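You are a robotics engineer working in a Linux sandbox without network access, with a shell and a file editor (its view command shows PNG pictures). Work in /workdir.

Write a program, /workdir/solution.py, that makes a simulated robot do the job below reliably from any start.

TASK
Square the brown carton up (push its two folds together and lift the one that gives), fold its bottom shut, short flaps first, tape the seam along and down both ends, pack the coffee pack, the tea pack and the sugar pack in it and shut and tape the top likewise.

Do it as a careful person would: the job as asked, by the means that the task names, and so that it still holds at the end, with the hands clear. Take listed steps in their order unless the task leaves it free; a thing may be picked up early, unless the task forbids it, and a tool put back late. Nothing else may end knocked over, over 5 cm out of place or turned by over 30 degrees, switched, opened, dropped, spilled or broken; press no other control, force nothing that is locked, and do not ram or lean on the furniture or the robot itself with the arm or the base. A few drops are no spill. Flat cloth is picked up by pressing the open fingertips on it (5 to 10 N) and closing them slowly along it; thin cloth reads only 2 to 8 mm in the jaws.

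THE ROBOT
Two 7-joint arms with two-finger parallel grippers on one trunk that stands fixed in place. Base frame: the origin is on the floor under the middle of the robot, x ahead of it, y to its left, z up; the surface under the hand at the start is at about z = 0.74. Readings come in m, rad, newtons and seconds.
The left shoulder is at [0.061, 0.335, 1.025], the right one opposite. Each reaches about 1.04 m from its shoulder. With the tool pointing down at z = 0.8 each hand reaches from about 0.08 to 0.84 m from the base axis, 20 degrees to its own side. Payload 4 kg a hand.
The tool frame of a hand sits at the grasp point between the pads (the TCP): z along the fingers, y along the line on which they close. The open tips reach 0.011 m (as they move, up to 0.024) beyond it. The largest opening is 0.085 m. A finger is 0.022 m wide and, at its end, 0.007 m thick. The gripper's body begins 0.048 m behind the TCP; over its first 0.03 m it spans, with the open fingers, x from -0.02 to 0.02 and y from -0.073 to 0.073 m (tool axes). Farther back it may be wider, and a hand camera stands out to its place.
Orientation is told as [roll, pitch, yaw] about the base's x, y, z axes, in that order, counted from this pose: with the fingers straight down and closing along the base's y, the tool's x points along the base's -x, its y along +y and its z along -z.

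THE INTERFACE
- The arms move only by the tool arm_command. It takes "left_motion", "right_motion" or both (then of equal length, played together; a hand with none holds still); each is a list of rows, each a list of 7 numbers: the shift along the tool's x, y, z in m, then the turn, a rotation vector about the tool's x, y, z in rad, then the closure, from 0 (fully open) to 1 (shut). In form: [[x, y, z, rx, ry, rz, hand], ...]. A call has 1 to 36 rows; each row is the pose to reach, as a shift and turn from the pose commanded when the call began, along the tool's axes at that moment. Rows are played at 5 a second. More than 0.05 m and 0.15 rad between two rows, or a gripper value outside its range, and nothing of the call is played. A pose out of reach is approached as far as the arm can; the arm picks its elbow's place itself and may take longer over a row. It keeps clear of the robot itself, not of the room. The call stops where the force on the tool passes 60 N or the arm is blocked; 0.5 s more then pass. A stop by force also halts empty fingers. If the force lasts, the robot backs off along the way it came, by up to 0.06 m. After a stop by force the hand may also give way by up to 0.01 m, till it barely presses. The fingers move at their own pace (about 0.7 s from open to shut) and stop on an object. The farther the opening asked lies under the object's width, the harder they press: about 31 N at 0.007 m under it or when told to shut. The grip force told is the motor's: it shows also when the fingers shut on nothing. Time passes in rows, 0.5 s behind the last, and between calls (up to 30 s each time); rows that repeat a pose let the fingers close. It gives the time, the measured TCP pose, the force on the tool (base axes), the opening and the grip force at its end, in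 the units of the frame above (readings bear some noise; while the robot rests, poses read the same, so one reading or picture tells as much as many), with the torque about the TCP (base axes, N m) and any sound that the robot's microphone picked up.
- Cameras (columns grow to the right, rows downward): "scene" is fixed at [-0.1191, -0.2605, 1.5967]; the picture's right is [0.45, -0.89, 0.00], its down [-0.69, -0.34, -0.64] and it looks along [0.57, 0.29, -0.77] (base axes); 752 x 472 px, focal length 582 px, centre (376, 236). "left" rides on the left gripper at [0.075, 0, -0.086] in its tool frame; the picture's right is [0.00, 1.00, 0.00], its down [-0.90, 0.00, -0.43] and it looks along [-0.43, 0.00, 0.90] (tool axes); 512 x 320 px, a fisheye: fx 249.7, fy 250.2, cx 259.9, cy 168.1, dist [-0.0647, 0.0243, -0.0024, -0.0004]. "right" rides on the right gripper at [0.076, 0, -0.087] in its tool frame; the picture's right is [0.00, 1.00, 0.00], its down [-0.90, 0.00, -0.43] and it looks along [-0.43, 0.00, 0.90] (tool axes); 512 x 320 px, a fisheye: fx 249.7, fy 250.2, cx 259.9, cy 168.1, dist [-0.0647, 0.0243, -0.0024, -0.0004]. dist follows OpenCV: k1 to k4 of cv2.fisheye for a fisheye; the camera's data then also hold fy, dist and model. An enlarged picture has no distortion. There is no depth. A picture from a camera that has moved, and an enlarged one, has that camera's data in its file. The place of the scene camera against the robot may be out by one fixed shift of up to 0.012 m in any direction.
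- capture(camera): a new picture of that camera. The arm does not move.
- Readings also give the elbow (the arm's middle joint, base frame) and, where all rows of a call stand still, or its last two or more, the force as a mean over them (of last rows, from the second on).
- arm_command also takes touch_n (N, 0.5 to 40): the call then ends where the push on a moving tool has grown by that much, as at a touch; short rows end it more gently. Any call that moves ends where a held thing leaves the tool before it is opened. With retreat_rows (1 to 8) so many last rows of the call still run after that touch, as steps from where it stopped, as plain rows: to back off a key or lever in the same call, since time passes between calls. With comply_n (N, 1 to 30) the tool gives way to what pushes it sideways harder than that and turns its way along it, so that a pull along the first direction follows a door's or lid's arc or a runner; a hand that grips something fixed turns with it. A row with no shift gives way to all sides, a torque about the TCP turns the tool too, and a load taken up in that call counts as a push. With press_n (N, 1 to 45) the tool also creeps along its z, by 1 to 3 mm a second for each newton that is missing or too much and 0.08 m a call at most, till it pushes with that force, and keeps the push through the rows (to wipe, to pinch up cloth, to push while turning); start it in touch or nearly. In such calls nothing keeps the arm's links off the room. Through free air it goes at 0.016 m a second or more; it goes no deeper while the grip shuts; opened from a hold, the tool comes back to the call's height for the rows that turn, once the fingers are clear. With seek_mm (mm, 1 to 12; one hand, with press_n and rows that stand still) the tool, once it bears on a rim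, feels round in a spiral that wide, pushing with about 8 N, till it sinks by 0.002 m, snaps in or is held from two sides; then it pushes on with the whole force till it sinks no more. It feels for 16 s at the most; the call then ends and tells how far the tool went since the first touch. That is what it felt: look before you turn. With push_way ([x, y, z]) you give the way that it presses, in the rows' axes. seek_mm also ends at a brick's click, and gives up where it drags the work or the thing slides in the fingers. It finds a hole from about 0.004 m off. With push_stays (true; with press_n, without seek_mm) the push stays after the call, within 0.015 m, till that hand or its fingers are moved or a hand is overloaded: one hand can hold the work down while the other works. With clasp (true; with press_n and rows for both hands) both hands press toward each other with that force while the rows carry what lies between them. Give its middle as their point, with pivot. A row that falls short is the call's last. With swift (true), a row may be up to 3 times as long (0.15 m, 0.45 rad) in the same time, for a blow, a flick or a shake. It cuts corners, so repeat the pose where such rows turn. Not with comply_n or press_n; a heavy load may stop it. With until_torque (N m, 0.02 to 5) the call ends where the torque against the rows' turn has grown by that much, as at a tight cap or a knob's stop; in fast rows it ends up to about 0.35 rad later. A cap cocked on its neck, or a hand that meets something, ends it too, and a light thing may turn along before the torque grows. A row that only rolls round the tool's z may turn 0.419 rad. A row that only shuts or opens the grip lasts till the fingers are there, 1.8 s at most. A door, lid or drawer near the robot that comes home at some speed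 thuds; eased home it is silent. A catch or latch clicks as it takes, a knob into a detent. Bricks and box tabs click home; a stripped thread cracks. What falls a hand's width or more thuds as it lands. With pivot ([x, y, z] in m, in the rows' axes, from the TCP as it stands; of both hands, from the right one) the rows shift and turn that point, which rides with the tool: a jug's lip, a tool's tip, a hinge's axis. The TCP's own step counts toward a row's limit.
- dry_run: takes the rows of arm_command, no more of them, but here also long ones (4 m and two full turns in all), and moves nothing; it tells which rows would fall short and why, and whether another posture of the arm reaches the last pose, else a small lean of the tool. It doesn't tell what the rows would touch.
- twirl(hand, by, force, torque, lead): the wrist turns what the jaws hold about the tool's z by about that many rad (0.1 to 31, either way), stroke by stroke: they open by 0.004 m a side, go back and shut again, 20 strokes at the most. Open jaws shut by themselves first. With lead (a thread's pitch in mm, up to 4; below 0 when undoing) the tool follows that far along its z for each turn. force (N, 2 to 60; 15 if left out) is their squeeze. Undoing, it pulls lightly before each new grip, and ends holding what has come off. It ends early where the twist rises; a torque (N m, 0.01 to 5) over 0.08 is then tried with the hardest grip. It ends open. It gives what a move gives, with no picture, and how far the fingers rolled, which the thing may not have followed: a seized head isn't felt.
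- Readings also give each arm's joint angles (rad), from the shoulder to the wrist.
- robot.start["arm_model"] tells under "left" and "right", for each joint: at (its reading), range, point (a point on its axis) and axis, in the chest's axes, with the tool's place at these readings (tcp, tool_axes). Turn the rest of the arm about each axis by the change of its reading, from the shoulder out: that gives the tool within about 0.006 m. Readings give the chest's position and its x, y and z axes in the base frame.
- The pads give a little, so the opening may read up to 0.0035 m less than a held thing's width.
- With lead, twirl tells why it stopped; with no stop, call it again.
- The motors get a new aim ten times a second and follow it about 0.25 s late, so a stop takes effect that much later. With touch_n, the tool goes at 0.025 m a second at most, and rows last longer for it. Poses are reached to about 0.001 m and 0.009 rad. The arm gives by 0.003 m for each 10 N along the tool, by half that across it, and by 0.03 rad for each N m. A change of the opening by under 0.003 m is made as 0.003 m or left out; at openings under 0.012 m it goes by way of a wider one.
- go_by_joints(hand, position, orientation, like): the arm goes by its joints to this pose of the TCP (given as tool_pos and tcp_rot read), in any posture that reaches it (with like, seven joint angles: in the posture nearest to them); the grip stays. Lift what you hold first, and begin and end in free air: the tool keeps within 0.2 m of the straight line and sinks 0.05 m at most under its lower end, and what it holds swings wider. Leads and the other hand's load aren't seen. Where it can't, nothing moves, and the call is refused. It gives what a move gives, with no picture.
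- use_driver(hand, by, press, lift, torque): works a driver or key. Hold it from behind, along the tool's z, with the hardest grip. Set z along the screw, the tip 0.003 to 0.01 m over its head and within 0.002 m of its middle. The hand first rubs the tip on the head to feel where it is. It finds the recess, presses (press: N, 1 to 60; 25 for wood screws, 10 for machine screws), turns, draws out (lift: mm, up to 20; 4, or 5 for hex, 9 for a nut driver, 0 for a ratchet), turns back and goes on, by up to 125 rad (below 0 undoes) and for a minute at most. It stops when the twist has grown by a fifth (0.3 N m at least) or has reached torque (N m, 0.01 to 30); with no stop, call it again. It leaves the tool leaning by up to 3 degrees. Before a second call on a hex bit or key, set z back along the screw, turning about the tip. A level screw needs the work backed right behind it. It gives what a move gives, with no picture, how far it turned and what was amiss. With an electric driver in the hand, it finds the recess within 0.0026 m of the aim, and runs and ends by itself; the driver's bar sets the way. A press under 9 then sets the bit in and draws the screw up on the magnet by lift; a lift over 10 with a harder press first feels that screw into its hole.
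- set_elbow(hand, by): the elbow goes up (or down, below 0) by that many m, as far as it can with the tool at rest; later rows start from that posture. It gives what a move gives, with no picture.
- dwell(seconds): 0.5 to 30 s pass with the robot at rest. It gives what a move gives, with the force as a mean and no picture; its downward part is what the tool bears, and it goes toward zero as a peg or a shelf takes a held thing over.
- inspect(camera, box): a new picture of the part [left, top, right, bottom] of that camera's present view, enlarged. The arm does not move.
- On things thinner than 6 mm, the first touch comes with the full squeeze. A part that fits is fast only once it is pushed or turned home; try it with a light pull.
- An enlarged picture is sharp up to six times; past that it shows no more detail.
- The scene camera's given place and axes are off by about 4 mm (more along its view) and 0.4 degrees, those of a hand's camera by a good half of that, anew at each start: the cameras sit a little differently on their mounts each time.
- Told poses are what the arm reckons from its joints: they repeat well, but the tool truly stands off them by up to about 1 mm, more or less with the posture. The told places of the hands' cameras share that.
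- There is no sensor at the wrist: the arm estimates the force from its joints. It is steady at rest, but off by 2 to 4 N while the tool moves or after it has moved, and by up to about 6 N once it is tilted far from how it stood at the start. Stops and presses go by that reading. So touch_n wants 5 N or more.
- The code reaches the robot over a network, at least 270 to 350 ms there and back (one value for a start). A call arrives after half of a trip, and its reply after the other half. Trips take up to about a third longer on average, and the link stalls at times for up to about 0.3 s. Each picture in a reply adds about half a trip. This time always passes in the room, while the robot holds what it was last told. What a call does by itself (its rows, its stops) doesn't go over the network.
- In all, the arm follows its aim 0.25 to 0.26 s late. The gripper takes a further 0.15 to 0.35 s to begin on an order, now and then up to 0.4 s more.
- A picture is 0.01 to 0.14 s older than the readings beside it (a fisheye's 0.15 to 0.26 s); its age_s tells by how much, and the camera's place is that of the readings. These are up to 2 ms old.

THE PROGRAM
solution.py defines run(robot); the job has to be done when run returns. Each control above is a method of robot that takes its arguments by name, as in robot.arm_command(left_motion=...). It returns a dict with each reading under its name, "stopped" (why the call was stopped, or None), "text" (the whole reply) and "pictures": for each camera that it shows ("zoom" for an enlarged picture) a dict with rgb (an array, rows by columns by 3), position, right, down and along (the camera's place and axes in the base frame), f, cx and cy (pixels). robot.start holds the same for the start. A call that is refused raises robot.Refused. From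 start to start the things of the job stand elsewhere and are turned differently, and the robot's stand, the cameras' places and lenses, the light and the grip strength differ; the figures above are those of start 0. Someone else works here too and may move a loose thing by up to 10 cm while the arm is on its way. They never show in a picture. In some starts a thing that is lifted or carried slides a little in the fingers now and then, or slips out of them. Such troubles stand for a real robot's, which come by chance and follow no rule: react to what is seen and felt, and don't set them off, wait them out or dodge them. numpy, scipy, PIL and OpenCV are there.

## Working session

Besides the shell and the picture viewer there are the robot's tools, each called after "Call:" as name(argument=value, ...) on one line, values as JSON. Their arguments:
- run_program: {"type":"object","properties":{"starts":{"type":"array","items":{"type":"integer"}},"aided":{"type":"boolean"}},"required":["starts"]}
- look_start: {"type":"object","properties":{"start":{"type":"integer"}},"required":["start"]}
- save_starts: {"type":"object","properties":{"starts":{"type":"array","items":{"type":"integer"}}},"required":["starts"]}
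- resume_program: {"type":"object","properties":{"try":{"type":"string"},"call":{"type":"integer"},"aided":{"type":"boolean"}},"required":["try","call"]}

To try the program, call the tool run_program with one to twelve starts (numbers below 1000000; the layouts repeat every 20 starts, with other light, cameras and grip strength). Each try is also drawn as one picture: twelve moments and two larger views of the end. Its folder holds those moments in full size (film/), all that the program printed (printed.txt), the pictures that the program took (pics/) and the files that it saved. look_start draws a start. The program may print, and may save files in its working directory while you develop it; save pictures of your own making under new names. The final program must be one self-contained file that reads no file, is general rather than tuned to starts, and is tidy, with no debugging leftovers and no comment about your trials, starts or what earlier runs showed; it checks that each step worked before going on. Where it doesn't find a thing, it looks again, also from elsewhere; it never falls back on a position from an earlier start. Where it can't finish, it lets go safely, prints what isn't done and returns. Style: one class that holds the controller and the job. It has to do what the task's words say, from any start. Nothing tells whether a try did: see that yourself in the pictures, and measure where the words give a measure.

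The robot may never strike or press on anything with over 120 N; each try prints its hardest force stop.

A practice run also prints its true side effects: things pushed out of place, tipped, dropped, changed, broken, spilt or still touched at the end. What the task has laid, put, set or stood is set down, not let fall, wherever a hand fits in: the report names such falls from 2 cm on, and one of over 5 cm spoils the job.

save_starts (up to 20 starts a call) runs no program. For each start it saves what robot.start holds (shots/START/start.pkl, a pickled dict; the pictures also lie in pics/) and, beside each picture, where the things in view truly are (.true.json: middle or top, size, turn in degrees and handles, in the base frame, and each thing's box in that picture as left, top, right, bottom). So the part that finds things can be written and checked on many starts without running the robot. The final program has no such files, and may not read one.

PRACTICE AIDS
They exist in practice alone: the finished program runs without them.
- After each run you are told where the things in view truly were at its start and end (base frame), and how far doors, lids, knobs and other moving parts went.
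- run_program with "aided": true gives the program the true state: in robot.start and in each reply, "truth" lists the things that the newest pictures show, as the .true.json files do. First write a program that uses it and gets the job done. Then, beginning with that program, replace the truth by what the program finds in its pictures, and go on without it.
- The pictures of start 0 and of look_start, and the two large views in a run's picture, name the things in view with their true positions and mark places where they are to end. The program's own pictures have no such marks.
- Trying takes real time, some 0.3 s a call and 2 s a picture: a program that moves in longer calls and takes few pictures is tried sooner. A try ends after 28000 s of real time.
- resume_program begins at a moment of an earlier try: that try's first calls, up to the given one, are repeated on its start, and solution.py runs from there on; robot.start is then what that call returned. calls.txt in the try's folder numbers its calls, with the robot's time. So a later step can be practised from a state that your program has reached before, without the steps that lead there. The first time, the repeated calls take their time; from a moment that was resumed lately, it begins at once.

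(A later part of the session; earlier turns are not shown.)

View /workdir/runs/063_start210/film.png

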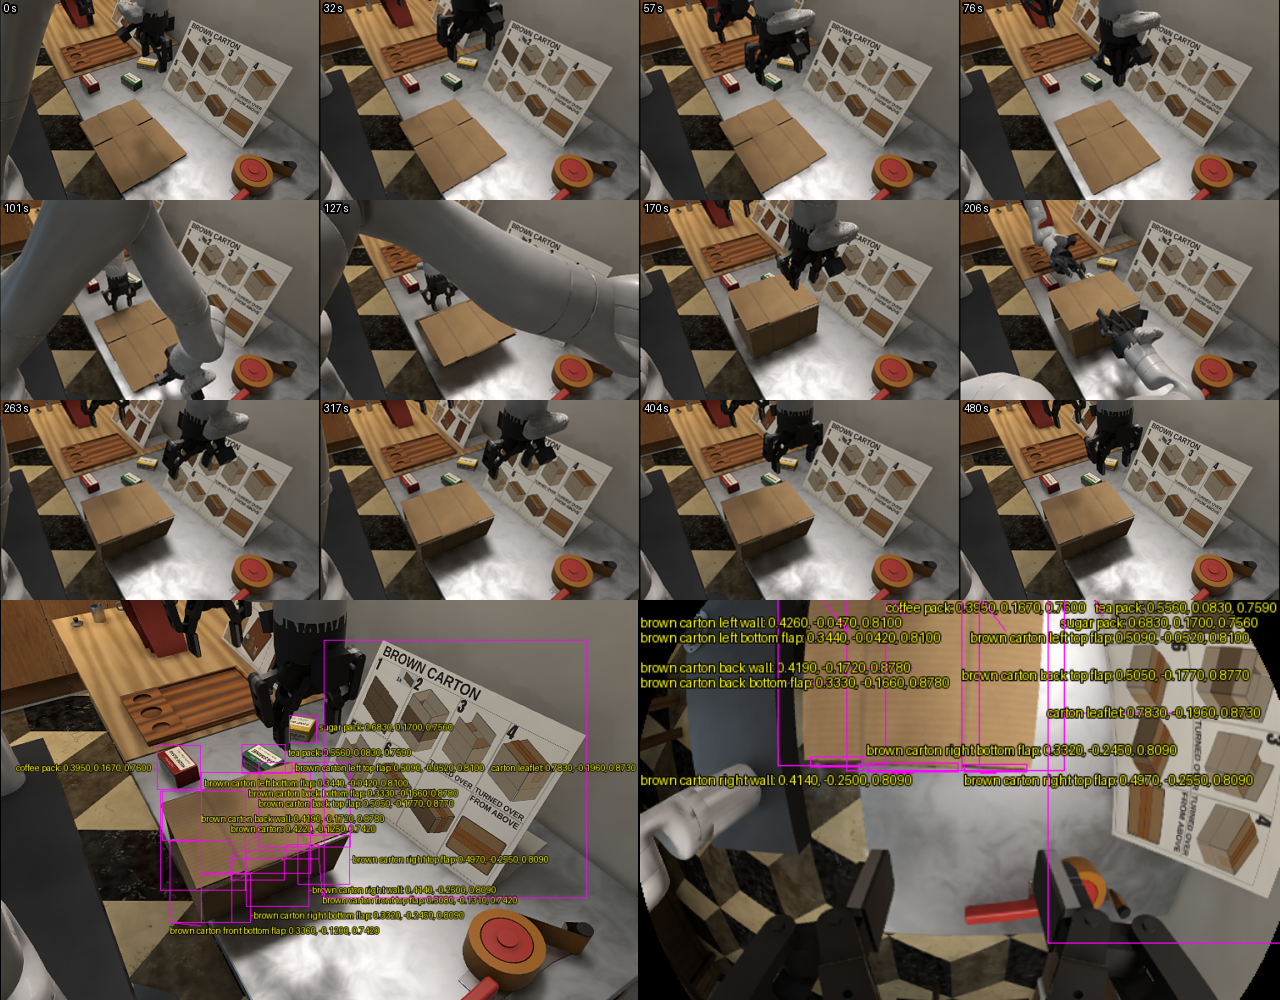

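```bash
cd /workdir; sed -n 1,520p src/main.py
```

```text
"""Square up a flat carton, shut and tape its bottom, pack it, and shut and tape its top.

All seeing is done with the two hand cameras, by fitting the outlines of things to their colours.
A pose of a hand is (position, axes) or (position, axes, opening); a place on the table is (x, y, yaw).
Folded card springs back, so creases are bent past their place where they can be, and held till they have set.
Each seam gets two strips of tape, one from each end wall, with the carton turned round between them.
"""
import re

import cv2
import numpy as np
from scipy.spatial.transform import Rotation

X, Y, Z = np.eye(3)
rad = np.radians
HANDS = ("left", "right")
SIDE = {"left": 1.0, "right": -1.0}
DOWN = np.diag([-1.0, 1.0, -1.0])
TABLE = 0.74
CLEAR = TABLE + 0.35                    # above this height the hands travel freely
WRIST = 0.309                           # from the wrist to the grasp point

LONG, SHORT = 0.1018, 0.0718            # from the carton's middle to the middle of its end and side walls
BOARD = 0.0035                          # the thickness of its card
BOTTOM_RIM, TOP_RIM = 0.173, 0.1045     # height of the upper creases: standing on the top flaps, and on the bottom
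PACKS = {"coffee": ("red", (0.090, 0.052, 0.040)),      # colour and size, in the order of packing
         "tea": ("green", (0.085, 0.050, 0.038)),
         "sugar": ("yellow", (0.088, 0.054, 0.032))}

HUB_RADIUS, HANDLE_WIDTH = 0.036, 0.022
GRIP_FROM_HUB = np.array([-0.070, -0.0265, 0.030])    # in the axes of the gun as it lies, from the table up
HANDLE_END = np.array([-0.156, 0.0265, 0.028])        # likewise, where it lies plate up
HUB = np.array([0.070, -0.0265, -0.028])              # these three in the axes of the hand that holds it
ROLLER = np.array([0.177, 0.0325, 0.001])
GUN_CORNERS = np.array([[0.19, 0.04, 0.03], [0.18, 0.0, 0.03], [0.1, -0.075, 0.03]])

COLOURS = {"red": (2, 15, 0.16, 0.06), "brown": (31, 8, 0.24, 0.06),    # hue, its spread, least saturation and value
           "yellow": (46, 9.5, 0.24, 0.3), "green": (125, 55, 0.085, 0.06)}
SWEEPS = ((0.45, 0.05), (0.54, 0.12), (0.36, 0.12))     # how far ahead and how much wider the hands look over the table
CELL = 0.005                            # the maps of the table have cells of this size, at the points of GRID
GRID = np.dstack([*np.meshgrid(0.1 + CELL * np.arange(180), -0.9 + CELL * np.arange(300), indexing="ij"),
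                  np.full((180, 300), TABLE)])


class Failed(Exception):
    """A step could not be done."""


class Slipped(Failed):
    """What a hand held is no longer in it."""


# ---- geometry

def vec(*a):
    return np.array(a, float)


def unit(v):
    return v / np.linalg.norm(v)


def turn(axis, angle):
    """The matrix of a turn about an axis."""
    x, y, z = unit(np.asarray(axis, float))
    k = np.array([[0, -z, y], [z, 0, -x], [-y, x, 0]])
    return np.eye(3) + np.sin(angle) * k + (1 - np.cos(angle)) * k @ k


def rotvec(matrix):
    return Rotation.from_matrix(matrix).as_rotvec()


def heading(yaw):
    return vec(np.cos(yaw), np.sin(yaw), 0)


def wrap(angle, period=np.pi):
    return (angle + period / 2) % period - period / 2


def on_table(place, offset=(0, 0, 0)):
    """A point given in the axes of a place on the table."""
    return vec(place[0], place[1], TABLE) + np.asarray(offset) @ turn(Z, place[2]).T


def axes(z, x):
    """Tool axes with the fingers along z and the camera on the side x."""
    z = unit(z)
    x = unit(x - z * (x @ z))
    return np.column_stack([x, np.cross(z, x), z])


def leaning(out, degrees, camera):
    """Axes of a hand that points down and leans toward `out`."""
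    return axes(-Z * np.cos(rad(degrees)) - out * np.sin(rad(degrees)), camera)


def tip_at(point, R, opening, edge=0.0):
    """The pose with the fingertips at a point: their middle, their edge on the camera's side (1) or the other (-1)."""
    length = np.interp(opening, [0, 0.02, 0.035, 0.05, 0.07, 0.085], [0.024, 0.0235, 0.0225, 0.0205, 0.016, 0.011])
    return point - 0.011 * edge * R[:, 0] - length * R[:, 2], R, opening


def gun_grip(place, upturned=False):
    """The pose of the hand on the handle of the lying tape gun."""
    return on_table(place, HANDLE_END if upturned else GRIP_FROM_HUB), axes(-Z, heading(place[2]))


def moved(pose, by):
    return (pose[0] + by, *pose[1:])


def closure(opening):
    return float(np.clip(1 - opening / 0.085, 0, 1))


# ---- the outlines of things

def cuboid(low, high, step=0.012):
    """Points along the edges of a block, each with the normals of the two faces that meet there."""
    low, high, rows = vec(*low), vec(*high), []
    for k in range(3):
        i, j = (k + 1) % 3, (k + 2) % 3
        count = round((high[k] - low[k]) / step)
        for n in range(count):
            for a, b in ((-1, -1), (-1, 1), (1, -1), (1, 1)):
                share = np.zeros(3)
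                share[[k, i, j]] = (n + 0.5) / count, a > 0, b > 0
                rows.append([low + share * (high - low), a * np.eye(3)[i], b * np.eye(3)[j]])
    return np.array(rows)


def block(length, width, height, floor=0.0, step=0.012):
    """The outline of a block about the middle of its foot."""
    return cuboid((-length / 2, -width / 2, floor), (length / 2, width / 2, floor + height), step)


def ring(radius, height):
    """The outline of a level circle."""
    return np.array([[radius * d + height * Z, d, d] for d in map(heading, np.arange(24) * np.pi / 12)])


def gun_outline(upturned):
    """The red parts of the lying tape gun that show from above, about its hub."""
    if upturned:
        hub = ring(HUB_RADIUS, 0.05)
        return np.vstack([hub[hub[:, 0, 1] < -0.017], cuboid((-0.191, 0.0155, 0.004), (-0.081, 0.0375, 0.034))])
    handle = cuboid((-0.191, -0.0375, 0.013), (-0.059, -0.0155, 0.045))
    return np.vstack([ring(HUB_RADIUS, 0.058), handle[handle[:, 0, 0] < -0.066]])


def handle_outline(degrees):
    """The gun's handle about its tail end, sloping down to the nose; it slopes up where the gun stands on its edge."""
    width, height = (0.011, 0.016) if degrees >= 0 else (0.016, 0.011)
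    edges = cuboid((-0.02, -width, -height), (0.105, width, height)) @ turn(Y, rad(degrees)).T
    edges[:, 0, 2] += max(0.025 + 0.27 * np.sin(rad(degrees)), 0.018)
    return edges


def tube_outline(degrees):
    """The carton lying on its front wall, opened by this angle, about the middle of that wall."""
    c, s = np.cos(rad(degrees)), np.sin(rad(degrees))
    shear = np.array([[1, 0, 0], [0, 1, -c], [0, 0, s]])
    edges = block(0.241, 0.2 + 2 * BOARD * s, 0.14 + 2 * BOARD * s)
    normals = edges[:, 1:] @ np.linalg.inv(shear)
    return np.concatenate([edges[:, :1] @ shear.T, normals / np.linalg.norm(normals, axis=2, keepdims=True)], 1)


def walls_outline(rim, skew=0.0):
    """The foot and the corners of the standing carton, its seam along x and its end walls this far out of square."""
    edges = block(2 * LONG, 2 * SHORT, rim)
    edges[:, 0, 0] += skew * edges[:, 0, 1]
    return edges[edges[:, 0, 2] < rim - 0.001]


# ---- pictures and maps

def sample(view, image, points):
    """What an image of a fisheye view holds at a two-dimensional array of points in the room."""
    d = points - view["position"]
    x, y, z = d @ view["right"], d @ view["down"], d @ view["along"]
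    r = np.hypot(x, y) + 1e-9
    angle = np.arctan2(r, z)
    scale = angle * np.polyval([*view["dist"][::-1], 1], angle * angle) / r
    u, v = view["cx"] + view["f"] * x * scale, view["cy"] + view["fy"] * y * scale
    return cv2.remap(image, u.astype(np.float32), v.astype(np.float32), cv2.INTER_LINEAR)


def tint(view, colour, fill=0.0):
    """From 0 to 1, how surely each pixel has a colour; `fill` closes labels of about that half width."""
    hue, spread, palest, darkest = COLOURS[colour]
    h, s, v = np.moveaxis(cv2.cvtColor(view["colour"], cv2.COLOR_RGB2HSV), 2, 0)
    image = (np.clip((spread - abs(wrap(h - hue, 360))) / 3 + 0.5, 0, 1) * np.clip(1.5 * s / palest - 1, 0, 1)
             * np.clip(1.5 * v / darkest - 1, 0, 1)).astype(np.float32)
    size = 2 * int(fill * view["f"] / (view["position"][2] - TABLE)) + 1
    return cv2.morphologyEx(image, cv2.MORPH_CLOSE, cv2.getStructuringElement(cv2.MORPH_ELLIPSE, (size, size)))


def agreement(view, image, outline, places, reach):
    """For each place, the share of the silhouette that has the colour just inside it and not just outside."""
    c, s = np.cos(places[:, 2:]), np.sin(places[:, 2:])
    points, a, b = (np.stack([c * v[:, 0] - s * v[:, 1], s * v[:, 0] + c * v[:, 1], 0 * c + v[:, 2]], -1)
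                    for v in outline.swapaxes(0, 1))
    points += np.c_[places[:, :2], np.full(len(places), TABLE)][:, None]
    sight = view["position"] - points
    shows = (((a * sight).sum(-1) > 0) != ((b * sight).sum(-1) > 0)) | (outline[:, 1] == outline[:, 2]).all(1)
    out = 0.7 * reach * (a + b)
    contrast = sample(view, image, points - out) - sample(view, image, points + out)
    return (shows * contrast).sum(1) / np.maximum(shows.sum(1), 1)


def rating(views, images, outline, place, reach=0.004):
    """The agreement of an outline at one place, summed over the views."""
    return sum(agreement(view, image, outline, place[None], reach)[0] for view, image in zip(views, images))


def fit(views, images, outline, guess, span, swing):
    """The place within span and swing of a guess where an outline suits the images best, and how well."""
    size = np.hypot(*outline[:, 0, :2].T).max()
    place, step = vec(*guess), span / 3
    shifts, turns = 3, int(np.ceil(swing * size / step))
    while step > 0.0003:
        grid = np.mgrid[-shifts:shifts + 1, -shifts:shifts + 1, -turns:turns + 1].reshape(3, -1).T
        places = place + grid * vec(step, step, step / size)
        scores = sum(agreement(v, i, outline, places, max(1.2 * step, 0.002)) for v, i in zip(views, images))
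        place = places[scores >= scores.max() - 0.004].mean(0) if step < span / 4 else places[scores.argmax()]
        step, shifts, turns = step / 2, 2, 2
    return place, max(agreement(v, i, outline, place[None], 0.004)[0] for v, i in zip(views, images))


def best_place(views, colour, outline, width, area, swing=np.pi / 2, fill=0.0):
    """Try an outline on the patches of its colour that are about this wide; the best place and its score."""
    images = [tint(view, colour, fill) for view in views]
    seen = np.max([sample(v, i, GRID + outline[:, 0, 2].max() * Z) for v, i in zip(views, images)], 0) * area
    peak = cv2.GaussianBlur(seen, (0, 0), 0.4 * width / CELL) - cv2.GaussianBlur(seen, (0, 0), 1.2 * width / CELL)
    tops = np.argwhere((peak == cv2.dilate(peak, np.ones((9, 9), np.uint8))) & (peak > 0.08))
    fits = [fit(views, images, outline, (*GRID[i, j, :2], 0), 0.018 + 0.12 * width, swing)
            for i, j in sorted(tops, key=lambda top: -peak[top[0], top[1]])[:4]]
    place, score = max(fits, key=lambda f: f[1], default=(np.zeros(3), 0))
    return vec(place[0], place[1], wrap(place[2], 2 * swing)), score


def morph(cells, operation, size):
    return cv2.morphologyEx(cells.astype(np.uint8), operation, np.ones((size, size), np.uint8))


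def bare_top(views):
    """Where the table's near edge is, and the cells of the map in which its grey top shows."""
    red, green, blue = np.moveaxis([sample(view, view["colour"], GRID) for view in views], 3, 0)
    light = (red + green + blue) / 3
    step = np.log((light[:, 2:72] + 0.02) / (light[:, :70] + 0.02)) * (light[:, :70] > 0.02)
    edge = GRID[np.median(step[:, :, 60:220], axis=2).sum(0).argmax() + 1, 0, 0]
    grey = (red - blue < 0.028 * (red + blue + 0.02)) & (light > 0.17) & (green < 1.1 * red + 0.03)
    return edge, np.any([morph(cells, cv2.MORPH_OPEN, 5) for cells in grey], 0) & (GRID[..., 0] > edge)


def patch(place, low, high):
    """The cells of the table's map under a rectangle given in the axes of a place."""
    local = (GRID - on_table(place)) @ turn(Z, place[2])
    return ((local[..., :2] >= low) & (local[..., :2] <= high)).all(-1)


def distance_to(cells):
    """For each cell of the map the distance to these cells, below zero within them."""
    outside, inside = (cv2.distanceTransform(m.astype(np.uint8), cv2.DIST_L2, 5) for m in (~cells, cells))
    return CELL * (np.minimum(outside, 1000) - inside)


def distance_from(place):
    """For each cell of the map the distance to a place."""
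    return np.linalg.norm(GRID - on_table(place), axis=2)


def lookup(chart, points):
    """What a map of the table holds under these points."""
    cell = np.round((np.asarray(points)[..., :2] - GRID[0, 0, :2]) / CELL).astype(int)
    return chart[np.clip(cell[..., 0], 0, chart.shape[0] - 1), np.clip(cell[..., 1], 0, chart.shape[1] - 1)]


class CartonPacker:
    """The controller of both arms, and the job."""

    def __init__(self, robot):
        self.robot = robot
        self.now = dict(robot.start)
        self.model = robot.start["arm_model"]
        self.chest = vec(*robot.start["chest position"])
        self.p, self.R = {}, {}                         # each hand's commanded position and axes, then its opening
        self.g = {hand: self.opening(hand) for hand in HANDS}
        self.held = dict.fromkeys(HANDS, 0.0)           # the width of what each hand holds
        self.clasping = False                           # whether the carton is between the hands
        self.heard = []                                 # the sounds of the tape
        self.cast = dict.fromkeys(HANDS, np.ones(3))    # the colour cast of each camera
        self.places = {}                                # where each thing was last seen or put
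        self.stances = {}                               # each pack's length, width, height and floor as it stands
        self.fallen = set()                             # the packs that may not be lying flat on the table
        self.bench = self.room = self.tall = None       # maps: the table top, its free part, what stands up on it
        self.spot = self.slide_path = None              # where the carton is worked on, and its way there
        self.views = None                               # the last views of the standing carton
        self.gun_home = None                            # where the gun lay at first
        self.upturned = False                           # whether the gun was last seen lying plate up
        self.seat, self.slid = HUB, np.zeros(3)         # where its hub was when gripped, and how far it has moved
        self.strips = [False, False]                    # whether a whole strip was laid from each end of the seam
        for hand in HANDS:
            self.resync(hand)

    # ---- the arms

    def call(self, control, **args):
        reply = getattr(self.robot, control)(**args)
        self.now.update(reply)
        return reply

    def measured(self, hand):
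        R = Rotation.from_euler("xyz", self.now[hand + "_tcp_rot"]).as_matrix() @ DOWN
        return vec(*self.now[hand + "_tool_pos"]), R

    def resync(self, hand):
        """Take the measured pose for the commanded one, as the robot does after a stop."""
        self.p[hand], self.R[hand] = self.measured(hand)

    def opening(self, hand):
        return self.now[hand + "_gripper_width"]

    def force(self, hand):
        return vec(*self.now[hand + "_force"])

    def from_shoulder(self, hand, point):
        """The level way from a shoulder to a point."""
        return (point - self.chest - self.model[hand]["point"][1]) * vec(1, 1, 0)

    def reach(self, points):
        """How far points are from the left shoulder, whose hand takes the packs."""
        return np.linalg.norm(self.from_shoulder("left", points), axis=-1)

    def lean_to_reach(self, hand, point):
        """The turn that leans an upright hand toward its shoulder as far as a distant point needs."""
        way = self.from_shoulder(hand, point)
        return turn(np.cross(way, Z), rad(np.interp(np.linalg.norm(way), [0.64, 0.88], [0, 30])))

    def forward(self, hand, q):
        """The tool's pose at these joint angles, and a point on each joint's axis with its direction."""
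        m = self.model[hand]
        R, t, points, spins = np.eye(3), self.chest, [], []
        for axis, point, at, angle in zip(m["axis"], np.array(m["point"]), m["at"], q):
            points.append(R @ point + t)
            spins.append(R @ axis)
            step = turn(axis, angle - at)
            R, t = R @ step, t + R @ (point - step @ point)
        return R @ m["tcp"] + t, R @ np.array(m["tool_axes"]).T, np.array(points), np.array(spins)

    def inverse(self, hand, pose, q, rounds):
        """Joint angles near q for a pose, elbow up and out, and how far they miss it."""
        low, high = np.array(self.model[hand]["range"]).T
        for k in range(rounds):
            at, facing, points, spins = self.forward(hand, q)
            miss = np.r_[pose[0] - at, 0.3 * rotvec(pose[1] @ facing.T)]
            jacobian = np.vstack([np.cross(spins, at - points).T, 0.3 * spins.T])
            solver = jacobian.T @ np.linalg.inv(jacobian @ jacobian.T + 1e-4 * np.eye(6))
            step = solver @ miss
            if k < rounds - 5:
                wish = -3 * ((2 * q - low - high) / (high - low)) ** 11
                wish[:3] += np.cross(spins[:3], points[3] - points[:3]) @ vec(0, 0.5 * SIDE[hand], 4)
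                step += 0.15 * (np.eye(7) - solver @ jacobian) @ wish
            q = np.clip(q + step * min(1, 0.4 / (abs(step).max() + 1e-9)), low, high)
        return q, np.linalg.norm(miss)

    def posture(self, hand, poses):
        """The joint angles from which a list of poses is followed most comfortably, and their cost."""
        m = self.model[hand]
        low, high = np.array(m["range"]).T
        wrist = self.from_shoulder(hand, poses[0][0] - WRIST * poses[0][1][:, 2])
        swing = np.arctan2(wrist[1], wrist[0]) * np.sign(m["axis"][0][2])
        found = []
        for forearm in (0, 1.4, -1.4):
            for roll in (-1.6, 1.6):
                first = q = self.inverse(hand, poses[0], vec(swing, 0.5, 0, 1.4, forearm, 1.2, roll), 40)[0]
                costs = []
                for pose in poses:
                    q, miss = self.inverse(hand, pose, q, 12)
                    tight = np.maximum(0, 0.6 - np.minimum(q - low, high - q))
                    costs.append(100 * miss + 3 * tight @ tight + 0.1 * (abs(q[2]) + abs(q[4]))
                                 + (q[1] < -0.3) + 0.5 * (q[5] < 0))
                found.append((first, max(costs)))
        return min(found, key=lambda f: f[1])

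    def overhead(self, hand, pose, height=CLEAR, reach=0.55):
        """A pose above the given one, at least this high, and drawn in till the wrist is within this reach."""
        way = self.from_shoulder(hand, pose[0] - WRIST * pose[1][:, 2])
        p = pose[0] - unit(way) * max(0, np.linalg.norm(way) - reach)
        return vec(p[0], p[1], max(p[2], height)), pose[1]

    def rise(self, *hands):
        """Take hands up to where they travel freely."""
        low = [hand for hand in hands if self.p[hand][2] < CLEAR - 0.01]
        if low:
            self.follow({hand: [self.overhead(hand, (self.p[hand], self.R[hand]))] for hand in low})

    def approach(self, routes):
        """Bring hands from above to the first pose of their routes, in postures that suit the rest."""
        self.rise(*routes)
        for hand, route in routes.items():
            p, R = self.overhead(hand, route[0])
            q = self.posture(hand, [(p, R), *route])[0]
            try:
                reply = self.call("go_by_joints", hand=hand, position=p.tolist(), like=q.tolist(),
                                  orientation=Rotation.from_matrix(R @ DOWN).as_euler("xyz").tolist())
            except self.robot.Refused:
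                start, at = vec(*self.now[hand + "_joint angles"]), self.p[hand]
                self.move(hand, *((at + s * (p - at), self.forward(hand, start + s * (q - start))[1])
                                  for s in np.arange(1, 8) / 8), (p, R))
                continue
            if reply["stopped"]:
                self.resync(hand)
                raise Failed(f"the {hand} arm was stopped: {reply['stopped']}")
            self.p[hand], self.R[hand] = p, R
        self.follow({hand: route[:1] for hand, route in routes.items()})

    def follow(self, poses, speed=0.2, spin=0.6, **options):
        """Lead hands together through lists of poses, at so many m and rad a second; tell if a touch ended it."""
        rows = {hand: [] for hand in poses}
        last = {hand: (self.p[hand], self.R[hand], self.g[hand]) for hand in poses}
        for group in zip(*poses.values()):
            legs = {}
            for hand, pose in zip(poses, group):
                p, R, g = last[hand]
                last[hand] = (pose[0], pose[1], pose[2] if len(pose) > 2 else g)
                legs[hand] = (p, R, pose[0] - p, rotvec(pose[1] @ R.T))
            seconds = max(max(np.linalg.norm(shift) / speed, np.linalg.norm(w) / spin)
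                          for _, _, shift, w in legs.values())
            count = max(1, int(np.ceil(5 * seconds - 1e-6)))
            for hand, (p, R, shift, w) in legs.items():
                rows[hand] += [(p + shift * s, Rotation.from_rotvec(w * s).as_matrix() @ R, last[hand][2])
                               for s in np.arange(1, count + 1) / count]
        played, touched = self.play({hand: r[:36] for hand, r in rows.items()}, options)
        rest = {hand: r[played:] for hand, r in rows.items() if r[played:]}
        return self.follow(rest, speed, spin, **options) if rest and not touched else touched

    def play(self, rows, options):
        """Send one call's rows; tell how many were played and if a touch ended them."""
        def row(hand, p, R, opening):
            return np.r_[(p - self.p[hand]) @ self.R[hand], rotvec(self.R[hand].T @ R), closure(opening)].tolist()

        motions = {hand + "_motion": [row(hand, *pose) for pose in poses] for hand, poses in rows.items()}
        reply = self.call("arm_command", **motions, **options)
        stop = reply["stopped"] or ""
        self.heard += re.findall(r"rip|snap", " ".join(re.findall(r"heard: .*", reply["text"])))
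        for hand, r in rows.items():
            self.p[hand], self.R[hand], self.g[hand] = r[-1]
            if stop or "press_n" in options or hand + " hand out of reach" in reply["text"]:
                self.resync(hand)
        for hand in HANDS:
            if stop and np.linalg.norm(self.p[hand] - self.measured(hand)[0]) > 0.0025:
                self.resync(hand)       # a stop ends the press of both hands
            if self.opening(hand) < self.held[hand] - 0.006:
                self.held[hand] = 0.0
                raise Slipped(f"the {hand} hand lost what it held")
        if "left the tool" in stop:     # the jaws show no loss, so only a thing that they pressed on was let go
            return int(re.search(r"row (\d+)", stop).group(1)) - 1, False
        if stop and "touch_n" not in options:
            raise Failed(stop)
        return 36, bool(stop)

    def move(self, hand, *poses, **options):
        return self.follow({hand: poses}, **options)

    def both(self, poses, **options):
        """Lead both hands through the poses that a function gives for each."""
        return self.follow({hand: poses(hand) for hand in HANDS}, **options)

    def shift(self, hand, by, **options):
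        return self.move(hand, (self.p[hand] + by, self.R[hand]), **options)

    def spread(self, apart, up, **options):
        """Move both hands away from each other, and up."""
        self.both(lambda h: [(self.p[h] + apart * SIDE[h] * Y + up * Z, self.R[h])], **options)

    def jaws(self, hand, opening):
        self.move(hand, (self.p[hand], self.R[hand], opening))

    def grip(self, hand, width):
        """Close on a thing of that width, which leaning jaws take askew; tell if it is there."""
        self.jaws(hand, width - 0.012)
        if -0.005 < self.opening(hand) - width < 0.003 + 0.035 * abs(self.R[hand][2, 1]):
            self.held[hand] = width
        return bool(self.held[hand])

    def release(self, hand, opening):
        self.held[hand] = 0.0
        self.jaws(hand, opening)

    def stand_aside(self, hand):
        self.approach({hand: [(vec(0.38, 0.33 * SIDE[hand], CLEAR + 0.02), axes(-Z, SIDE[hand] * Y), 0.085)]})

    # ---- seeing

    def look(self, hand):
        return self.balanced(dict(self.call("capture", camera=hand)["pictures"][hand], hand=hand))

    def balanced(self, view):
        """A view with its colours smoothed and freed of the camera's cast."""
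        rgb = cv2.GaussianBlur(view["rgb"].astype(np.float32), (0, 0), 0.6) + 2
        return dict(view, colour=(rgb / (255 * self.cast[view["hand"]])).astype(np.float32))

    def look_from(self, x, left, right, lean=0):
        """A view from each hand, both turned toward the middle."""
        height = CLEAR + 0.05 - 0.004 * lean
        self.approach({hand: [(vec(x, y, height), leaning(SIDE[hand] * Y, lean, SIDE[hand] * Y), 0.085)]
                       for hand, y in zip(HANDS, (left, right))})
        return [self.look(hand) for hand in HANDS]

    def look_at(self, place):
        """Two views of a place, from its left and its right."""
        return self.look_from(min(place[0], 0.53), max(place[1] + 0.2, -0.02), min(place[1] - 0.2, 0.02), 10)

    def sweep(self, x, wider=0.0):
        """Four views that cover the table."""
        return self.look_from(x, 0.32 + wider, -0.24 - wider) + self.look_from(x, 0.06, -0.52 - wider)
```

```bash
cd /workdir; cut -c1-200 runs/063_start210/calls.txt | sed -n 55,125p
```

```text
55 143.7 s arm_command
56 145.3 s arm_command
57 148.7 s arm_command
58 152.7 s dwell
59 157.5 s arm_command
60 159.8 s arm_command
61 163.5 s go_by_joints
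62 169.9 s go_by_joints
63 171.8 s arm_command
64 172.2 s capture
65 172.7 s capture
66 185.2 s go_by_joints
67 195.2 s go_by_joints
68 196.8 s arm_command
69 198.6 s arm_command
70 201.7 s arm_command
71 204.3 s arm_command
72 206.0 s arm_command
73 211.8 s arm_command
74 213.7 s arm_command
75 216.3 s arm_command
76 217.6 s arm_command
77 219.1 s arm_command
78 220.6 s arm_command
79 229.4 s go_by_joints
80 235.6 s go_by_joints
81 237.5 s arm_command
82 237.9 s capture
83 238.4 s capture
84 241.1 s go_by_joints
85 242.7 s go_by_joints
86 243.8 s arm_command
87 244.1 s capture
88 244.6 s capture
89 248.0 s go_by_joints
90 250.2 s go_by_joints
91 251.3 s arm_command
92 251.7 s capture
93 252.2 s capture
94 263.2 s go_by_joints
95 273.0 s go_by_joints
96 274.9 s arm_command
97 276.5 s arm_command
98 278.3 s arm_command
99 279.9 s arm_command
100 281.8 s arm_command
101 291.6 s go_by_joints
102 301.1 s go_by_joints
103 302.7 s arm_command
104 303.1 s capture
105 303.6 s capture
106 306.3 s go_by_joints
107 308.0 s go_by_joints
108 309.1 s arm_command
109 309.4 s capture
110 309.9 s capture
111 313.2 s go_by_joints
112 315.5 s go_by_joints
113 316.6 s arm_command
114 316.9 s capture
115 317.5 s capture
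116 328.5 s go_by_joints
117 338.4 s go_by_joints
118 340.1 s arm_command
119 341.8 s arm_command
120 343.4 s arm_command
121 345.2 s arm_command
122 347.1 s arm_command
123 356.8 s go_by_joints
124 366.4 s go_by_joints
125 368.1 s arm_command
```

```bash
cd /workdir; sed -n 520,1000p src/main.py
```

```text
    def footprint(self, name, margin=0.0):
        """The cells of the map that a thing covers."""
        place = self.places[name]
        if name == "gun":
            parts = [((-0.191, -0.04), (0, -0.014)), ((0, -0.075), (0.122, 0))]
            cells = distance_from(place) < 0.055
        else:
            half = vec(*PACKS[name][1][:2]) / 2 if name in PACKS else vec(0.121, 0.171)
            parts, cells = [(-half, half)], False
        for low, high in parts:
            cells = cells | patch(place, low, high)
        return distance_to(cells) <= margin

    def best_stance(self, name, views, area):
        """The best place, score and stance of a pack; one that fell may be on its side, its end or another pack."""
        colour, (length, width, height) = PACKS[name]
        stances = [(length, width, height, 0), (length, height, width, 0), (height, width, length, 0),
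                   (length, width, height, 0.04)]
        area = area & ~self.footprint("gun", 0.03) & (self.reach(GRID) < 0.9)
        return max(((*best_place(views, colour, block(*stance), 0.05, area, fill=0.025), stance)
                    for stance in stances[:4 if name in self.fallen else 1]), key=lambda f: f[1])

    def find(self, name, views, within=True):
        """Note where the flat carton, the gun or a pack shows in these views and cells of the map; tell if it does."""
        area = self.bench & within
        if name == "gun":
            for self.upturned in (False, True):
                place, score = best_place(views, "red", gun_outline(self.upturned), 0.07, area, np.pi)
                found = score > 0.7
                if found:
                    break
        elif name in PACKS:
            place, score, stance = self.best_stance(name, views, area)
            found = score > (0.55 if len(views) == 1 else 0.42)
            if found:
                self.stances[name] = stance
        else:
            place, score = best_place(views, "brown", block(0.241, 0.339, 0.006, step=0.02), 0.24, area)
            found = score > 0.5
        if found:
            self.places[name] = place
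        return found

    def look_closely(self, hand, name):
        """Find a thing under a hand; against glare, look again from a little to either side."""
        if self.find(name, [self.look(hand)]):
            return True
        p, R, views = self.p[hand], self.R[hand], []
        for aside in (0.05, -0.05):
            self.move(hand, (p + 0.07 * Z, R), (p + 0.07 * Z + aside * R[:, 1], R))
            views.append(self.look(hand))
        self.move(hand, (p + 0.07 * Z, R), (p, R))
        return self.find(name, views)

    def search(self, name):
        """Look for a thing all over the table, from its middle, then farther out, then nearer."""
        if not any(self.find(name, self.sweep(x, wider)) for x, wider in SWEEPS):
            raise Failed(f"the {name} is nowhere to be seen")

    def find_carton(self, rim, yaw):
        """The place of the standing carton, expected at the work spot with this yaw, and the views of it."""
        def refined(skew):
            better = fit(views, soft, walls_outline(rim, skew), place, 0.018, 0.1)[0]
            return rating(views, soft, walls_outline(rim, skew), better, 0.002), tuple(better)

        guess, walls = vec(*self.spot[:2], yaw), walls_outline(rim)
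        for aside in (0, -0.07, 0.07):
            views = self.look_at(guess + aside * X)
            images = [tint(view, "brown") for view in views]
            soft = [cv2.GaussianBlur(image, (0, 0), 1.6) for image in images]
            place = fit(views, images, walls, guess, 0.024, 0.12)[0]
            if rating(views, images, walls, place) < 1.15:
                guesses = guess + np.mgrid[-1:2, -1:2, 0:2].reshape(3, -1).T * vec(0.08, 0.08, np.pi / 2)
                place = max([place, *(fit(views, images, walls, g, 0.045, np.pi / 4)[0] for g in guesses)],
                            key=lambda p: rating(views, images, walls, p))
            if rating(views, images, walls, place) > 0.9:
                x, y, turned = max(map(refined, np.linspace(-0.05, 0.05, 5)))[1]
                return vec(x, y, yaw + wrap(turned - yaw)), views
        raise Failed("the carton does not stand as it should")

    def learn_casts(self, views):
        """Take each camera's colour cast from the grey that it sees on the table; the views freed of it."""
        for hand in HANDS:
            pixels = np.vstack([sample(view, view["rgb"], GRID[40:130, 60:240]).reshape(-1, 3)
                                for view in views if view["hand"] == hand])
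            low, high = pixels.min(1), pixels.max(1)
            grey = pixels[(high < 248) & (low > 70) & (low > 0.8 * high)].astype(float)
            if len(grey):
                self.cast[hand] = np.median(grey / grey.mean(1, keepdims=True), 0)
        return [self.balanced(view) for view in views]

    def survey(self):
        """Map the table top and find the things on it."""
        for x, wider in SWEEPS:
            views = self.learn_casts(self.sweep(x, wider))
            edge, bare = bare_top(views)
            columns = GRID[0, bare[GRID[:, 0, 0] < edge + 0.45].sum(0) > 30, 1]
            if len(columns) >= 20:
                break
        else:
            raise Failed("the table top is not to be seen")
        self.bench = (GRID[..., 0] > edge) & (GRID[..., 1] >= columns.min()) & (GRID[..., 1] <= columns.max())
        for name in ("flat carton", "gun", *PACKS):
            if not self.find(name, views):
                self.search(name)
            bare |= self.footprint(name, 0.005 if name == "flat carton" else 0.025)
        self.room = (morph(bare, cv2.MORPH_CLOSE, 7) > 0) & self.bench
        self.tall = ~self.room & (GRID[..., 0] > edge + 0.25) & (GRID[..., 1] < columns.max() - 0.03)

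    # ---- making room

    def choose_spot(self):
        """Choose where the carton will stand: in reach of both arms, off the edge, the gun and what stands behind."""
        beside_gun = GRID[self.footprint("gun")][:, 1].max() + 0.3
        edge = GRID[self.bench][:, 0].min()
        x = max(0.45, edge + 0.125)
        for _ in range(2):
            y = max(beside_gun, 0.383 - np.sqrt(0.655 ** 2 - (x - 0.06) ** 2))
            behind = GRID[self.tall & (abs(GRID[..., 1] - y + 0.05) < 0.15)][:, 0].min(initial=1.0)
            farthest = np.sqrt(0.68 ** 2 - (0.335 - abs(y)) ** 2) - 0.085
            x = max(min(x, behind - 0.22, farthest), edge + 0.1, 0.39)
        self.spot = vec(x, y, TABLE)

    def flat_goal(self):
        """Where the flat carton has to lie so that it opens out on the work spot."""
        return vec(self.spot[0], self.spot[1] - 0.07, 0)

    def plan_slide(self):
        """Places through which the flat carton gets to the work spot without touching the gun or what stands behind."""
        start, goal = self.places["flat carton"], self.flat_goal()
        gap = distance_to(self.tall | self.footprint("gun"))
        rim, edge = block(0.242, 0.342, 0, step=0.02)[:, 0], GRID[self.bench][:, 0].min()
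        paths = []
        for dx, dy, share in np.mgrid[-3:4, -3:4, 0:3].reshape(3, -1).T:
            via = vec(*(start + goal)[:2] / 2 + 0.025 * vec(dx, dy), start[2] * share / 2)
            paths.append(np.vstack([np.linspace(start, via, 7), np.linspace(via, goal, 7)[1:]]))

        def cost(path):
            near = np.maximum(0, 0.02 - lookup(gap, [on_table(place, rim) for place in path]))
            steps = np.diff(path, axis=0) * vec(1, 1, 0.15)
            return (300 * (near.max(1) ** 2).sum() + np.linalg.norm(steps, axis=1).sum()
                    + np.maximum(0, edge + 0.11 - path[:, 0]).sum())
        self.slide_path = min(paths, key=cost)

    def trouble(self, name):
        """For each cell of the map, how badly a pack would stand there: above zero where it must not."""
        ahead, beside = GRID[..., 0] - self.spot[0], GRID[..., 1] - self.spot[1]
        needed = ((abs(ahead) < 0.12) & (beside < 0.14)) | (beside < 0.04)
        for place in self.slide_path:
            needed |= patch(place, (-0.121, -0.171), (0.121, 0.171))
        lacks = [0.06 - distance_to(needed), self.reach(GRID) - 0.68, 0.2 - self.reach(GRID)]
        lacks += [0.105 - distance_from(self.places[other]) for other in PACKS if other != name]
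        return np.max(lacks, 0)

    def gap_to_others(self, name):
        """For each cell of the map, the distance to the other packs."""
        return distance_to(np.any([self.footprint(other) for other in PACKS if other != name], 0))

    def finger_room(self, name):
        """How far the other packs are from where the fingers come down beside this one."""
        return lookup(self.gap_to_others(name), on_table(self.places[name], [(0, -0.04, 0), (0, 0.04, 0)])).min()

    def parking(self, name):
        """The errand that takes a pack out of the way, where it is easy to take again and leaves room for the rest."""
        inside = cv2.erode(distance_to(~self.room), np.ones((9, 1), np.uint8))
        cost = (30 * np.maximum(0, self.trouble(name) + 0.01) + 10 * np.maximum(0, 0.035 - inside)
                + 10 * np.maximum(0, 0.09 - distance_to(self.tall)))
        free = (cost < 0.05).astype(np.float32)
        left_over = free.sum() - cv2.boxFilter(free, -1, (41, 41), normalize=False)
        cost += 4 / (30 + left_over) + 0.3 * np.maximum(0, 0.1 - inside) + 0.1 * distance_from(self.places[name])
        offsets = (-0.012, 0.012) if self.in_carton(name) else (0,)
        target = vec(*GRID.reshape(-1, 3)[cost.argmin(), :2], 0)
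        return target, 0.0, [(end, offset) for end in (0, np.pi) for offset in offsets]

    def make_room(self):
        """Choose the work spot and move the packs that are in the way."""
        self.gun_home = self.places["gun"]
        self.choose_spot()
        self.plan_slide()
        self.stand_aside("right")
        for tries in range(12):
            astray = [name for name in PACKS
                      if name in self.fallen or lookup(self.trouble(name), self.places[name]) > 0.003 * tries]
            if not astray:
                return
            name = max(astray, key=self.finger_room)
            self.carry(name, self.parking)
            self.find(name, [self.look("left")])
        raise Failed("the packs could not be moved out of the way")

    # ---- the packs

    def carton_cells(self):
        """The cells of the map that the open carton covers, once it stands ready for the packs."""
        if "carton" not in self.places:
            return np.zeros_like(self.bench)
        return patch(self.places["carton"], (-LONG, -SHORT), (LONG, SHORT))

    def in_carton(self, name):
        return bool(lookup(self.carton_cells(), self.places[name]))

    def flat(self, name):
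        """Whether a pack lies on one of its broad faces."""
        return self.stances[name][:3] == PACKS[name][1]

    def headroom(self):
        """For each cell of the map, the distance to the carton's walls or to what stands behind."""
        return np.minimum(distance_to(self.tall), abs(distance_to(self.carton_cells())))

    def pack_route(self, name, target, landing, choices):
        """Poses of the left hand: over a pack, gripping it, on the way, and setting it down at the height `landing`.

        Each choice tells how far the camera's side ends turned from the target, and how far toward that side the grip
        is. A pack that stands on its side or end is set down so tilted that it comes to lie flat. Into the carton it
        goes nearer to the middle, and out to the end wall only below the rim.
        """
        place, (length, width, height, floor) = self.places[name], self.stances[name]
        lean, room = self.lean_to_reach("left", on_table(place)), self.headroom()
        air = 0.2 if lookup(distance_to(self.carton_cells()), np.linspace(place, target)).min() < 0.08 else 0.07
        up, tilt = max(height - 0.005, 0.035), 0 if self.flat(name) else rad(43)
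        landing += up * np.cos(tilt) + min(length, width) / 2 * np.sin(tilt)
        inward = 0.25 * vec(*(self.places["carton"] - target)[:2], 0) if lookup(self.carton_cells(), target) else 0
        routes = []
        for facing in (place[2], place[2] + np.pi):
            first = lean @ axes(-Z, heading(facing))
            pitch = turn(Y, np.arcsin(first[2, 0]))
            for end, offset in choices:
                a = on_table(place, (floor + 2 * BOARD * self.in_carton(name) + up) * Z) + offset * heading(facing)
                b = on_table(target, landing * Z) + offset * heading(target[2] + end)
                gaps = lookup(room, a + np.outer((0, 0.04, 0.08), heading(facing)))
                cramped = np.maximum(0, vec(0.065, 0.04, 0.04) - gaps).sum()
                for swing in (target[2] + end - facing) % (2 * np.pi) - vec(0, 2 * np.pi):
                    way = [(p, self.lean_to_reach("left", p) @ axes(-Z, heading(facing + swing * k / 4)))
                           for k, p in enumerate(np.linspace(a + air * Z, vec(*(b + inward)[:2], a[2] + air), 5))]
                    last = axes(-Z, heading(facing + swing)) @ turn(X if length > width else Y, tilt) @ pitch
                    route = [(a - 0.13 * first[:, 2], first), (a, first), *way[:4], (way[4][0], last),
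                             (b + inward + 0.065 * Z, last), (b + 0.046 * Z, last), (b, last)]
                    if abs(swing) < 1.5 * np.pi:
                        routes.append((self.posture("left", route)[1] + 50 * cramped + 0.05 * abs(swing), route))
        return min(routes, key=lambda r: r[0])[1]

    def strayed(self, name):
        """Look at a pack from close above; how far it is from where it was expected, or None if that is much."""
        expected, stance = self.places[name], self.stances[name]
        if not self.look_closely("left", name):
            return self.search(name)
        off = vec(*(self.places[name] - expected)[:2], wrap(self.places[name][2] - expected[2]))
        return off if (abs(off) < (0.012, 0.012, 0.15)).all() and self.stances[name] == stance else None

    def take(self, name, route):
        """Grip a pack at the beginning of a route; tell if it is held."""
        width = self.stances[name][1]
        opening = width + (0.012 if self.in_carton(name) else 0.02)
        self.approach({"left": [route[0] + (opening,), *route[1:]]})
        off = self.strayed(name)
        if off is None:
            return False
        route[:3] = [(p + vec(*off[:2], 0), turn(Z, off[2]) @ R) for p, R in route[:3]]
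        if not self.move("left", *route[:2], touch_n=12) and self.grip("left", width):
            return True
        self.release("left", opening)
        self.move("left", route[0], speed=0.1)
        if self.strayed(name) is not None:
            self.nudge(name)
        return False

    def nudge(self, name):
        """Press on a pack that the jaws cannot get at, and slide it toward the carton's middle or toward more room."""
        def pressing(share, up):
            """The fingertips swing about the knuckles, which stay over the goal."""
            R = self.lean_to_reach("left", top) @ axes((share - 1) * by - 0.09 * Z, camera)
            return tip_at(top + share * by + up * Z, R, 0.0)

        top = on_table(self.places[name], sum(self.stances[name][2:]) * Z)
        if self.in_carton(name):
            frame = turn(Z, self.places["carton"][2])
            inward = (on_table(self.places["carton"]) - top) @ frame
            by, camera = frame @ (inward * vec(0.25, 1, 0)), frame[:, 0] * np.copysign(1, inward[0])
        else:
            room = np.min([self.headroom(), 0.03 + self.gap_to_others(name), 0.78 - self.reach(GRID)], 0)
            camera = max(map(heading, np.arange(16) * np.pi / 8),
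                         key=lambda way: lookup(room, top + np.outer((0.02, 0.04), way)).sum())
            by = 0.03 * camera
        self.approach({"left": [pressing(0.5, 0.15), pressing(0.5, 0), pressing(1.5, 0)]})
        if self.move("left", pressing(0.5, -0.02), touch_n=6):
            up = self.p["left"][2] - pressing(0.5, 0)[0][2] - 0.003
            self.move("left", *(pressing(share, up) for share in np.linspace(0.5, 1.55, 5)), speed=0.02)
        self.shift("left", 0.15 * Z, speed=0.1)
        self.fallen.add(name)

    def put(self, name, route):
        """Carry the held pack along a route and let go as it touches down; tell if that is at the route's end.

        If something in the carton is in the way, the pack is taken back to where it came from.
        """
        p, R = route[-1]
        self.move("left", *route[2:-3], speed=0.15)
        self.move("left", *route[-3:-1], speed=0.1)
        self.move("left", (p - 0.025 * Z, R), touch_n=6)
        arrived = abs(self.p["left"][2] - p[2]) < 0.022
        if not arrived and lookup(self.carton_cells(), p):
            p, R = route[1]
            self.move("left", *route[-2:1:-1], speed=0.12)
            self.move("left", (p - 0.025 * Z, R), touch_n=6)
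        self.release("left", self.stances[name][1] + 0.01)
        if not self.flat(name):
            self.shift("left", -0.06 * R[:, 2], speed=0.05)
        self.move("left", (vec(*self.p["left"][:2], route[2][0][2]), R), speed=0.1)
        self.fallen = self.fallen - {name} if arrived and self.flat(name) else self.fallen | {name}
        self.places[name] = vec(p[0], p[1], wrap(np.arctan2(R[1, 0], R[0, 0])))
        self.stances[name] = (*PACKS[name][1], 0)
        return arrived

    def look_for_fallen(self, name):
        """Find a pack that got away, in the carton or on the table."""
        self.fallen.add(name)
        self.shift("left", max(0, TABLE + 0.24 - self.p["left"][2]) * Z, speed=0.1)
        if "carton" in self.places:
            self.approach({"left": [(on_table(self.places["carton"], vec(-0.04, 0, 0.25)), axes(-Z, Y), 0.085)]})
            if self.find(name, [self.look("left")], self.carton_cells()):
                return
        self.search(name)

    def carry(self, name, errand):
        """Take a pack on an errand and tell if it arrives; if it lies awkwardly, lay it flat on a free spot first."""
        for _ in range(16):
            handy = self.flat(name) and self.reach(on_table(self.places[name])) < 0.69 and not self.in_carton(name)
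            doing = errand if handy else self.parking
            route = self.pack_route(name, *doing(name))
            try:
                if self.take(name, route):
                    arrived = self.put(name, route)
                    if doing == errand:
                        return arrived
            except Slipped:
                print(f"The {name} slipped out of the hand; looking for it.")
                self.look_for_fallen(name)
        raise Failed(f"the {name} could not be carried")

    def berth(self, name):
        """The errand that lays a pack in the open carton: two end to end on its floor, the third across their joint."""
        along, floor, camera, offset = {"coffee": (0.052, 0, np.pi, 0.013), "tea": (-0.052, 0, 0, 0.013),
                                        "sugar": (-0.004, 0.04, 0, -0.012)}[name]
        carton = self.places["carton"]
        return vec(*on_table(carton, along * X)[:2], carton[2]), 2 * BOARD + floor, [(camera, offset)]

    def stow(self, name):
        """Carry a pack into the carton and see that it shows there; tell if its berth was free."""
        for _ in range(3):
            self.places["carton"] = self.settle(TOP_RIM, np.pi / 2)
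            self.stand_aside("right")
            if not self.carry(name, self.berth):
                return False
            view = self.look("left")
            self.places["carton"] = self.find_carton(TOP_RIM, np.pi / 2)[0]
            (colour, size), (target, floor, _) = PACKS[name], self.berth(name)
            if fit([view], [tint(view, colour, 0.025)], block(*size, floor), target, 0.018, 0.2)[1] > 0.3:
                return True
            self.look_for_fallen(name)
        raise Failed(f"the {name} is not to be seen in the carton")

    def fill(self):
        """Stow the packs one by one; if one finds its berth taken, empty the carton and begin again."""
        for _ in range(3):
            if all(self.stow(name) for name in PACKS):
                return
            self.places["carton"] = self.settle(TOP_RIM, np.pi / 2)
            self.stand_aside("right")
            for name in filter(self.in_carton, reversed(PACKS)):
                self.look_for_fallen(name)
                self.carry(name, self.parking)
        raise Failed("the packs do not go into the carton")

    # ---- the carton

    def slide_flat(self):
        """Press the flat carton with both hands and slide it along the planned path."""
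        def pressing(hand, height, path):
            points = [on_table(place, vec(0, 0.11 * SIDE[hand], height)) for place in path]
            farthest = max(points, key=lambda p: np.linalg.norm(self.from_shoulder(hand, p)))
            R = self.lean_to_reach(hand, farthest) @ axes(-Z, SIDE[hand] * Y)
            return [tip_at(point, R, 0.0) for point in points]
        path = self.slide_path
        self.approach({h: pressing(h, 0.08, path[:1]) + pressing(h, 0, path) for h in HANDS})
        self.both(lambda h: pressing(h, 0.025, path)[:1])
        height = {}
        for hand in HANDS:
            if not self.move(hand, pressing(hand, -0.003, path)[0], speed=0.01, touch_n=7):
                return
            height[hand] = self.p[hand][2] - pressing(hand, 0, path)[0][0][2] - 0.0025
        self.both(lambda h: pressing(h, height[h], path), speed=0.05)
        self.spread(0, 0.04)

    def line_up(self):
        """Bring the flat carton to the work spot, its folds to the left and right; the place of its front wall."""
        for _ in range(5):
            if not self.find("flat carton", self.look_at(self.places["flat carton"])):
                self.search("flat carton")
            place = self.places["flat carton"]
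            if (abs(place - self.flat_goal()) < (0.012, 0.012, 0.035)).all():
                return vec(*on_table(place, 0.07 * Y)[:2], place[2])
            self.plan_slide()
            self.slide_flat()
        raise Failed("the flat carton could not be slid to a free spot")

    def open_out(self, place, opened, higher):
        """Push the folds together and lift the right one, then bend the carton past square so that it stays."""
        left = heading(place[2] + np.pi / 2)
        level = dict.fromkeys(HANDS, 0.0)

        def slant(degrees):
            return Z * np.sin(rad(degrees)) - left * np.cos(rad(degrees))

        def right_fold(angle):
            return on_table(place, vec(0, -0.1, BOARD)) + 0.14 * slant(angle)

        def tips(hand, angle, inward=0.0, up=0.0):
            """The edges of the fingertips against a fold."""
            if hand == "left":
                lean = np.interp(angle, [40, 105], [7, 32])
                height = 0.0006 + 0.022 * np.sin(rad(lean))
                off = BOARD * np.sin(rad(min(angle, 90))) + (height - BOARD) * np.tan(rad(max(angle - 90, 0)))
                point = on_table(place, vec(0, 0.1 + off, height))
            else:
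                lean = np.interp(angle, [50, 90], [20, 0])
                under = np.interp(angle, [6, 12, 30, 60, 100], [0, 0.001, 0.002, 0.003, 0.005])
                point = right_fold(angle) + (0.0005 - under) * Z
            out = SIDE[hand] * left
            return tip_at(point - inward * out + (up + level[hand]) * Z, leaning(out, lean, out), 0.05, -1)

        def astride(angle, back=-0.002, opening=0.04):
            """The right jaws astride the right fold, a fingertip on each of its walls."""
            lean = min(62, 90 - angle / 2)
            R = leaning(-left, lean, heading(place[2]))
            corner = right_fold(angle) + BOARD / np.sin(rad(angle / 2)) * slant(angle / 2)
            lower = corner - 0.04 * np.sin(rad(lean)) / np.sin(rad(angle)) * slant(angle)
            return tip_at(lower + 0.02 * slant(180 - lean) - back * R[:, 2], R, opening)

        # feel for the table beside the folds
        hands = HANDS if opened < 30 else ("left",)
        self.approach({h: [tips(h, 2, -0.016, 0.08), tips(h, 2), tips(h, 90)] for h in hands})
        self.follow({h: [tips(h, 2, -0.016, 0.012)] for h in hands}, speed=0.1)
        for hand, above_table in zip(hands, (0.0006, 0.0014 + higher)):
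            if not self.move(hand, tips(hand, 2, -0.016, -0.008), speed=0.01, touch_n=6):
                return
            level[hand] = self.p[hand][2] + above_table - tips(hand, 2)[0][2]
            self.move(hand, tips(hand, 2, -0.016, 0.001))
        if level["left"] > 0.002 or level["right"] > 0.003 + higher:
            return

        # squeeze the folds and lift the right one; a carton that does not give is let go
        if opened < 30:
            squeezing = (2, -0.008), (2, 0.005), (6, 0.007), (6, 0.016)
            lifting = (12, 0.016), (20, 0.01), (30, 0.007), (40, 0.006)
            self.both(lambda h: [tips(h, *step) for step in squeezing], speed=0.02)
            self.both(lambda h: [tips(h, *step) for step in lifting], speed=0.03)
            self.call("dwell", seconds=0.5)
            if self.force("left")[1] - self.force("right")[1] > 32:
                return self.spread(0.025, 0, speed=0.03)
            self.both(lambda h: [tips(h, a, np.interp(a, [50, 90], [0.005, 0.002])) for a in range(50, 91, 10)],
                      speed=0.04)
            self.call("dwell", seconds=3)
            self.both(lambda h: [*(tips(h, a) for a in (75, 60, 45)), tips(h, 45, -0.02 * (h == "right"))], speed=0.06)
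            opened = 45

        # bend it past square, the left hand as a backstop for as long as there is room for it
        self.approach({"right": [astride(opened, 0.06, 0.075), astride(opened), astride(90), astride(135)]})
        self.follow({"left": [tips("left", opened)] * 2, "right": [astride(opened, 0.004, 0.075), astride(opened + 5)]},
                    speed=0.04)
        angles = np.linspace(opened + 5, 105, 7)
        self.follow({"left": [tips("left", a) for a in angles], "right": [astride(a) for a in angles]}, speed=0.04)
        self.move("left", tips("left", 105, -0.012, 0.002), speed=0.015)
        self.move("left", tips("left", 105, -0.05, 0.04), tips("left", 105, -0.14, 0.08))
        self.move("right", *(astride(a) for a in range(110, 136, 5)), speed=0.04)
        self.call("dwell", seconds=3)
        self.move("right", *(astride(a, 0) for a in range(130, 89, -10)), astride(90, 0.04), speed=0.04)

    def square_up(self):
        """Open the flat carton to a square tube and stand that on its top flaps."""
        opened = 0
```

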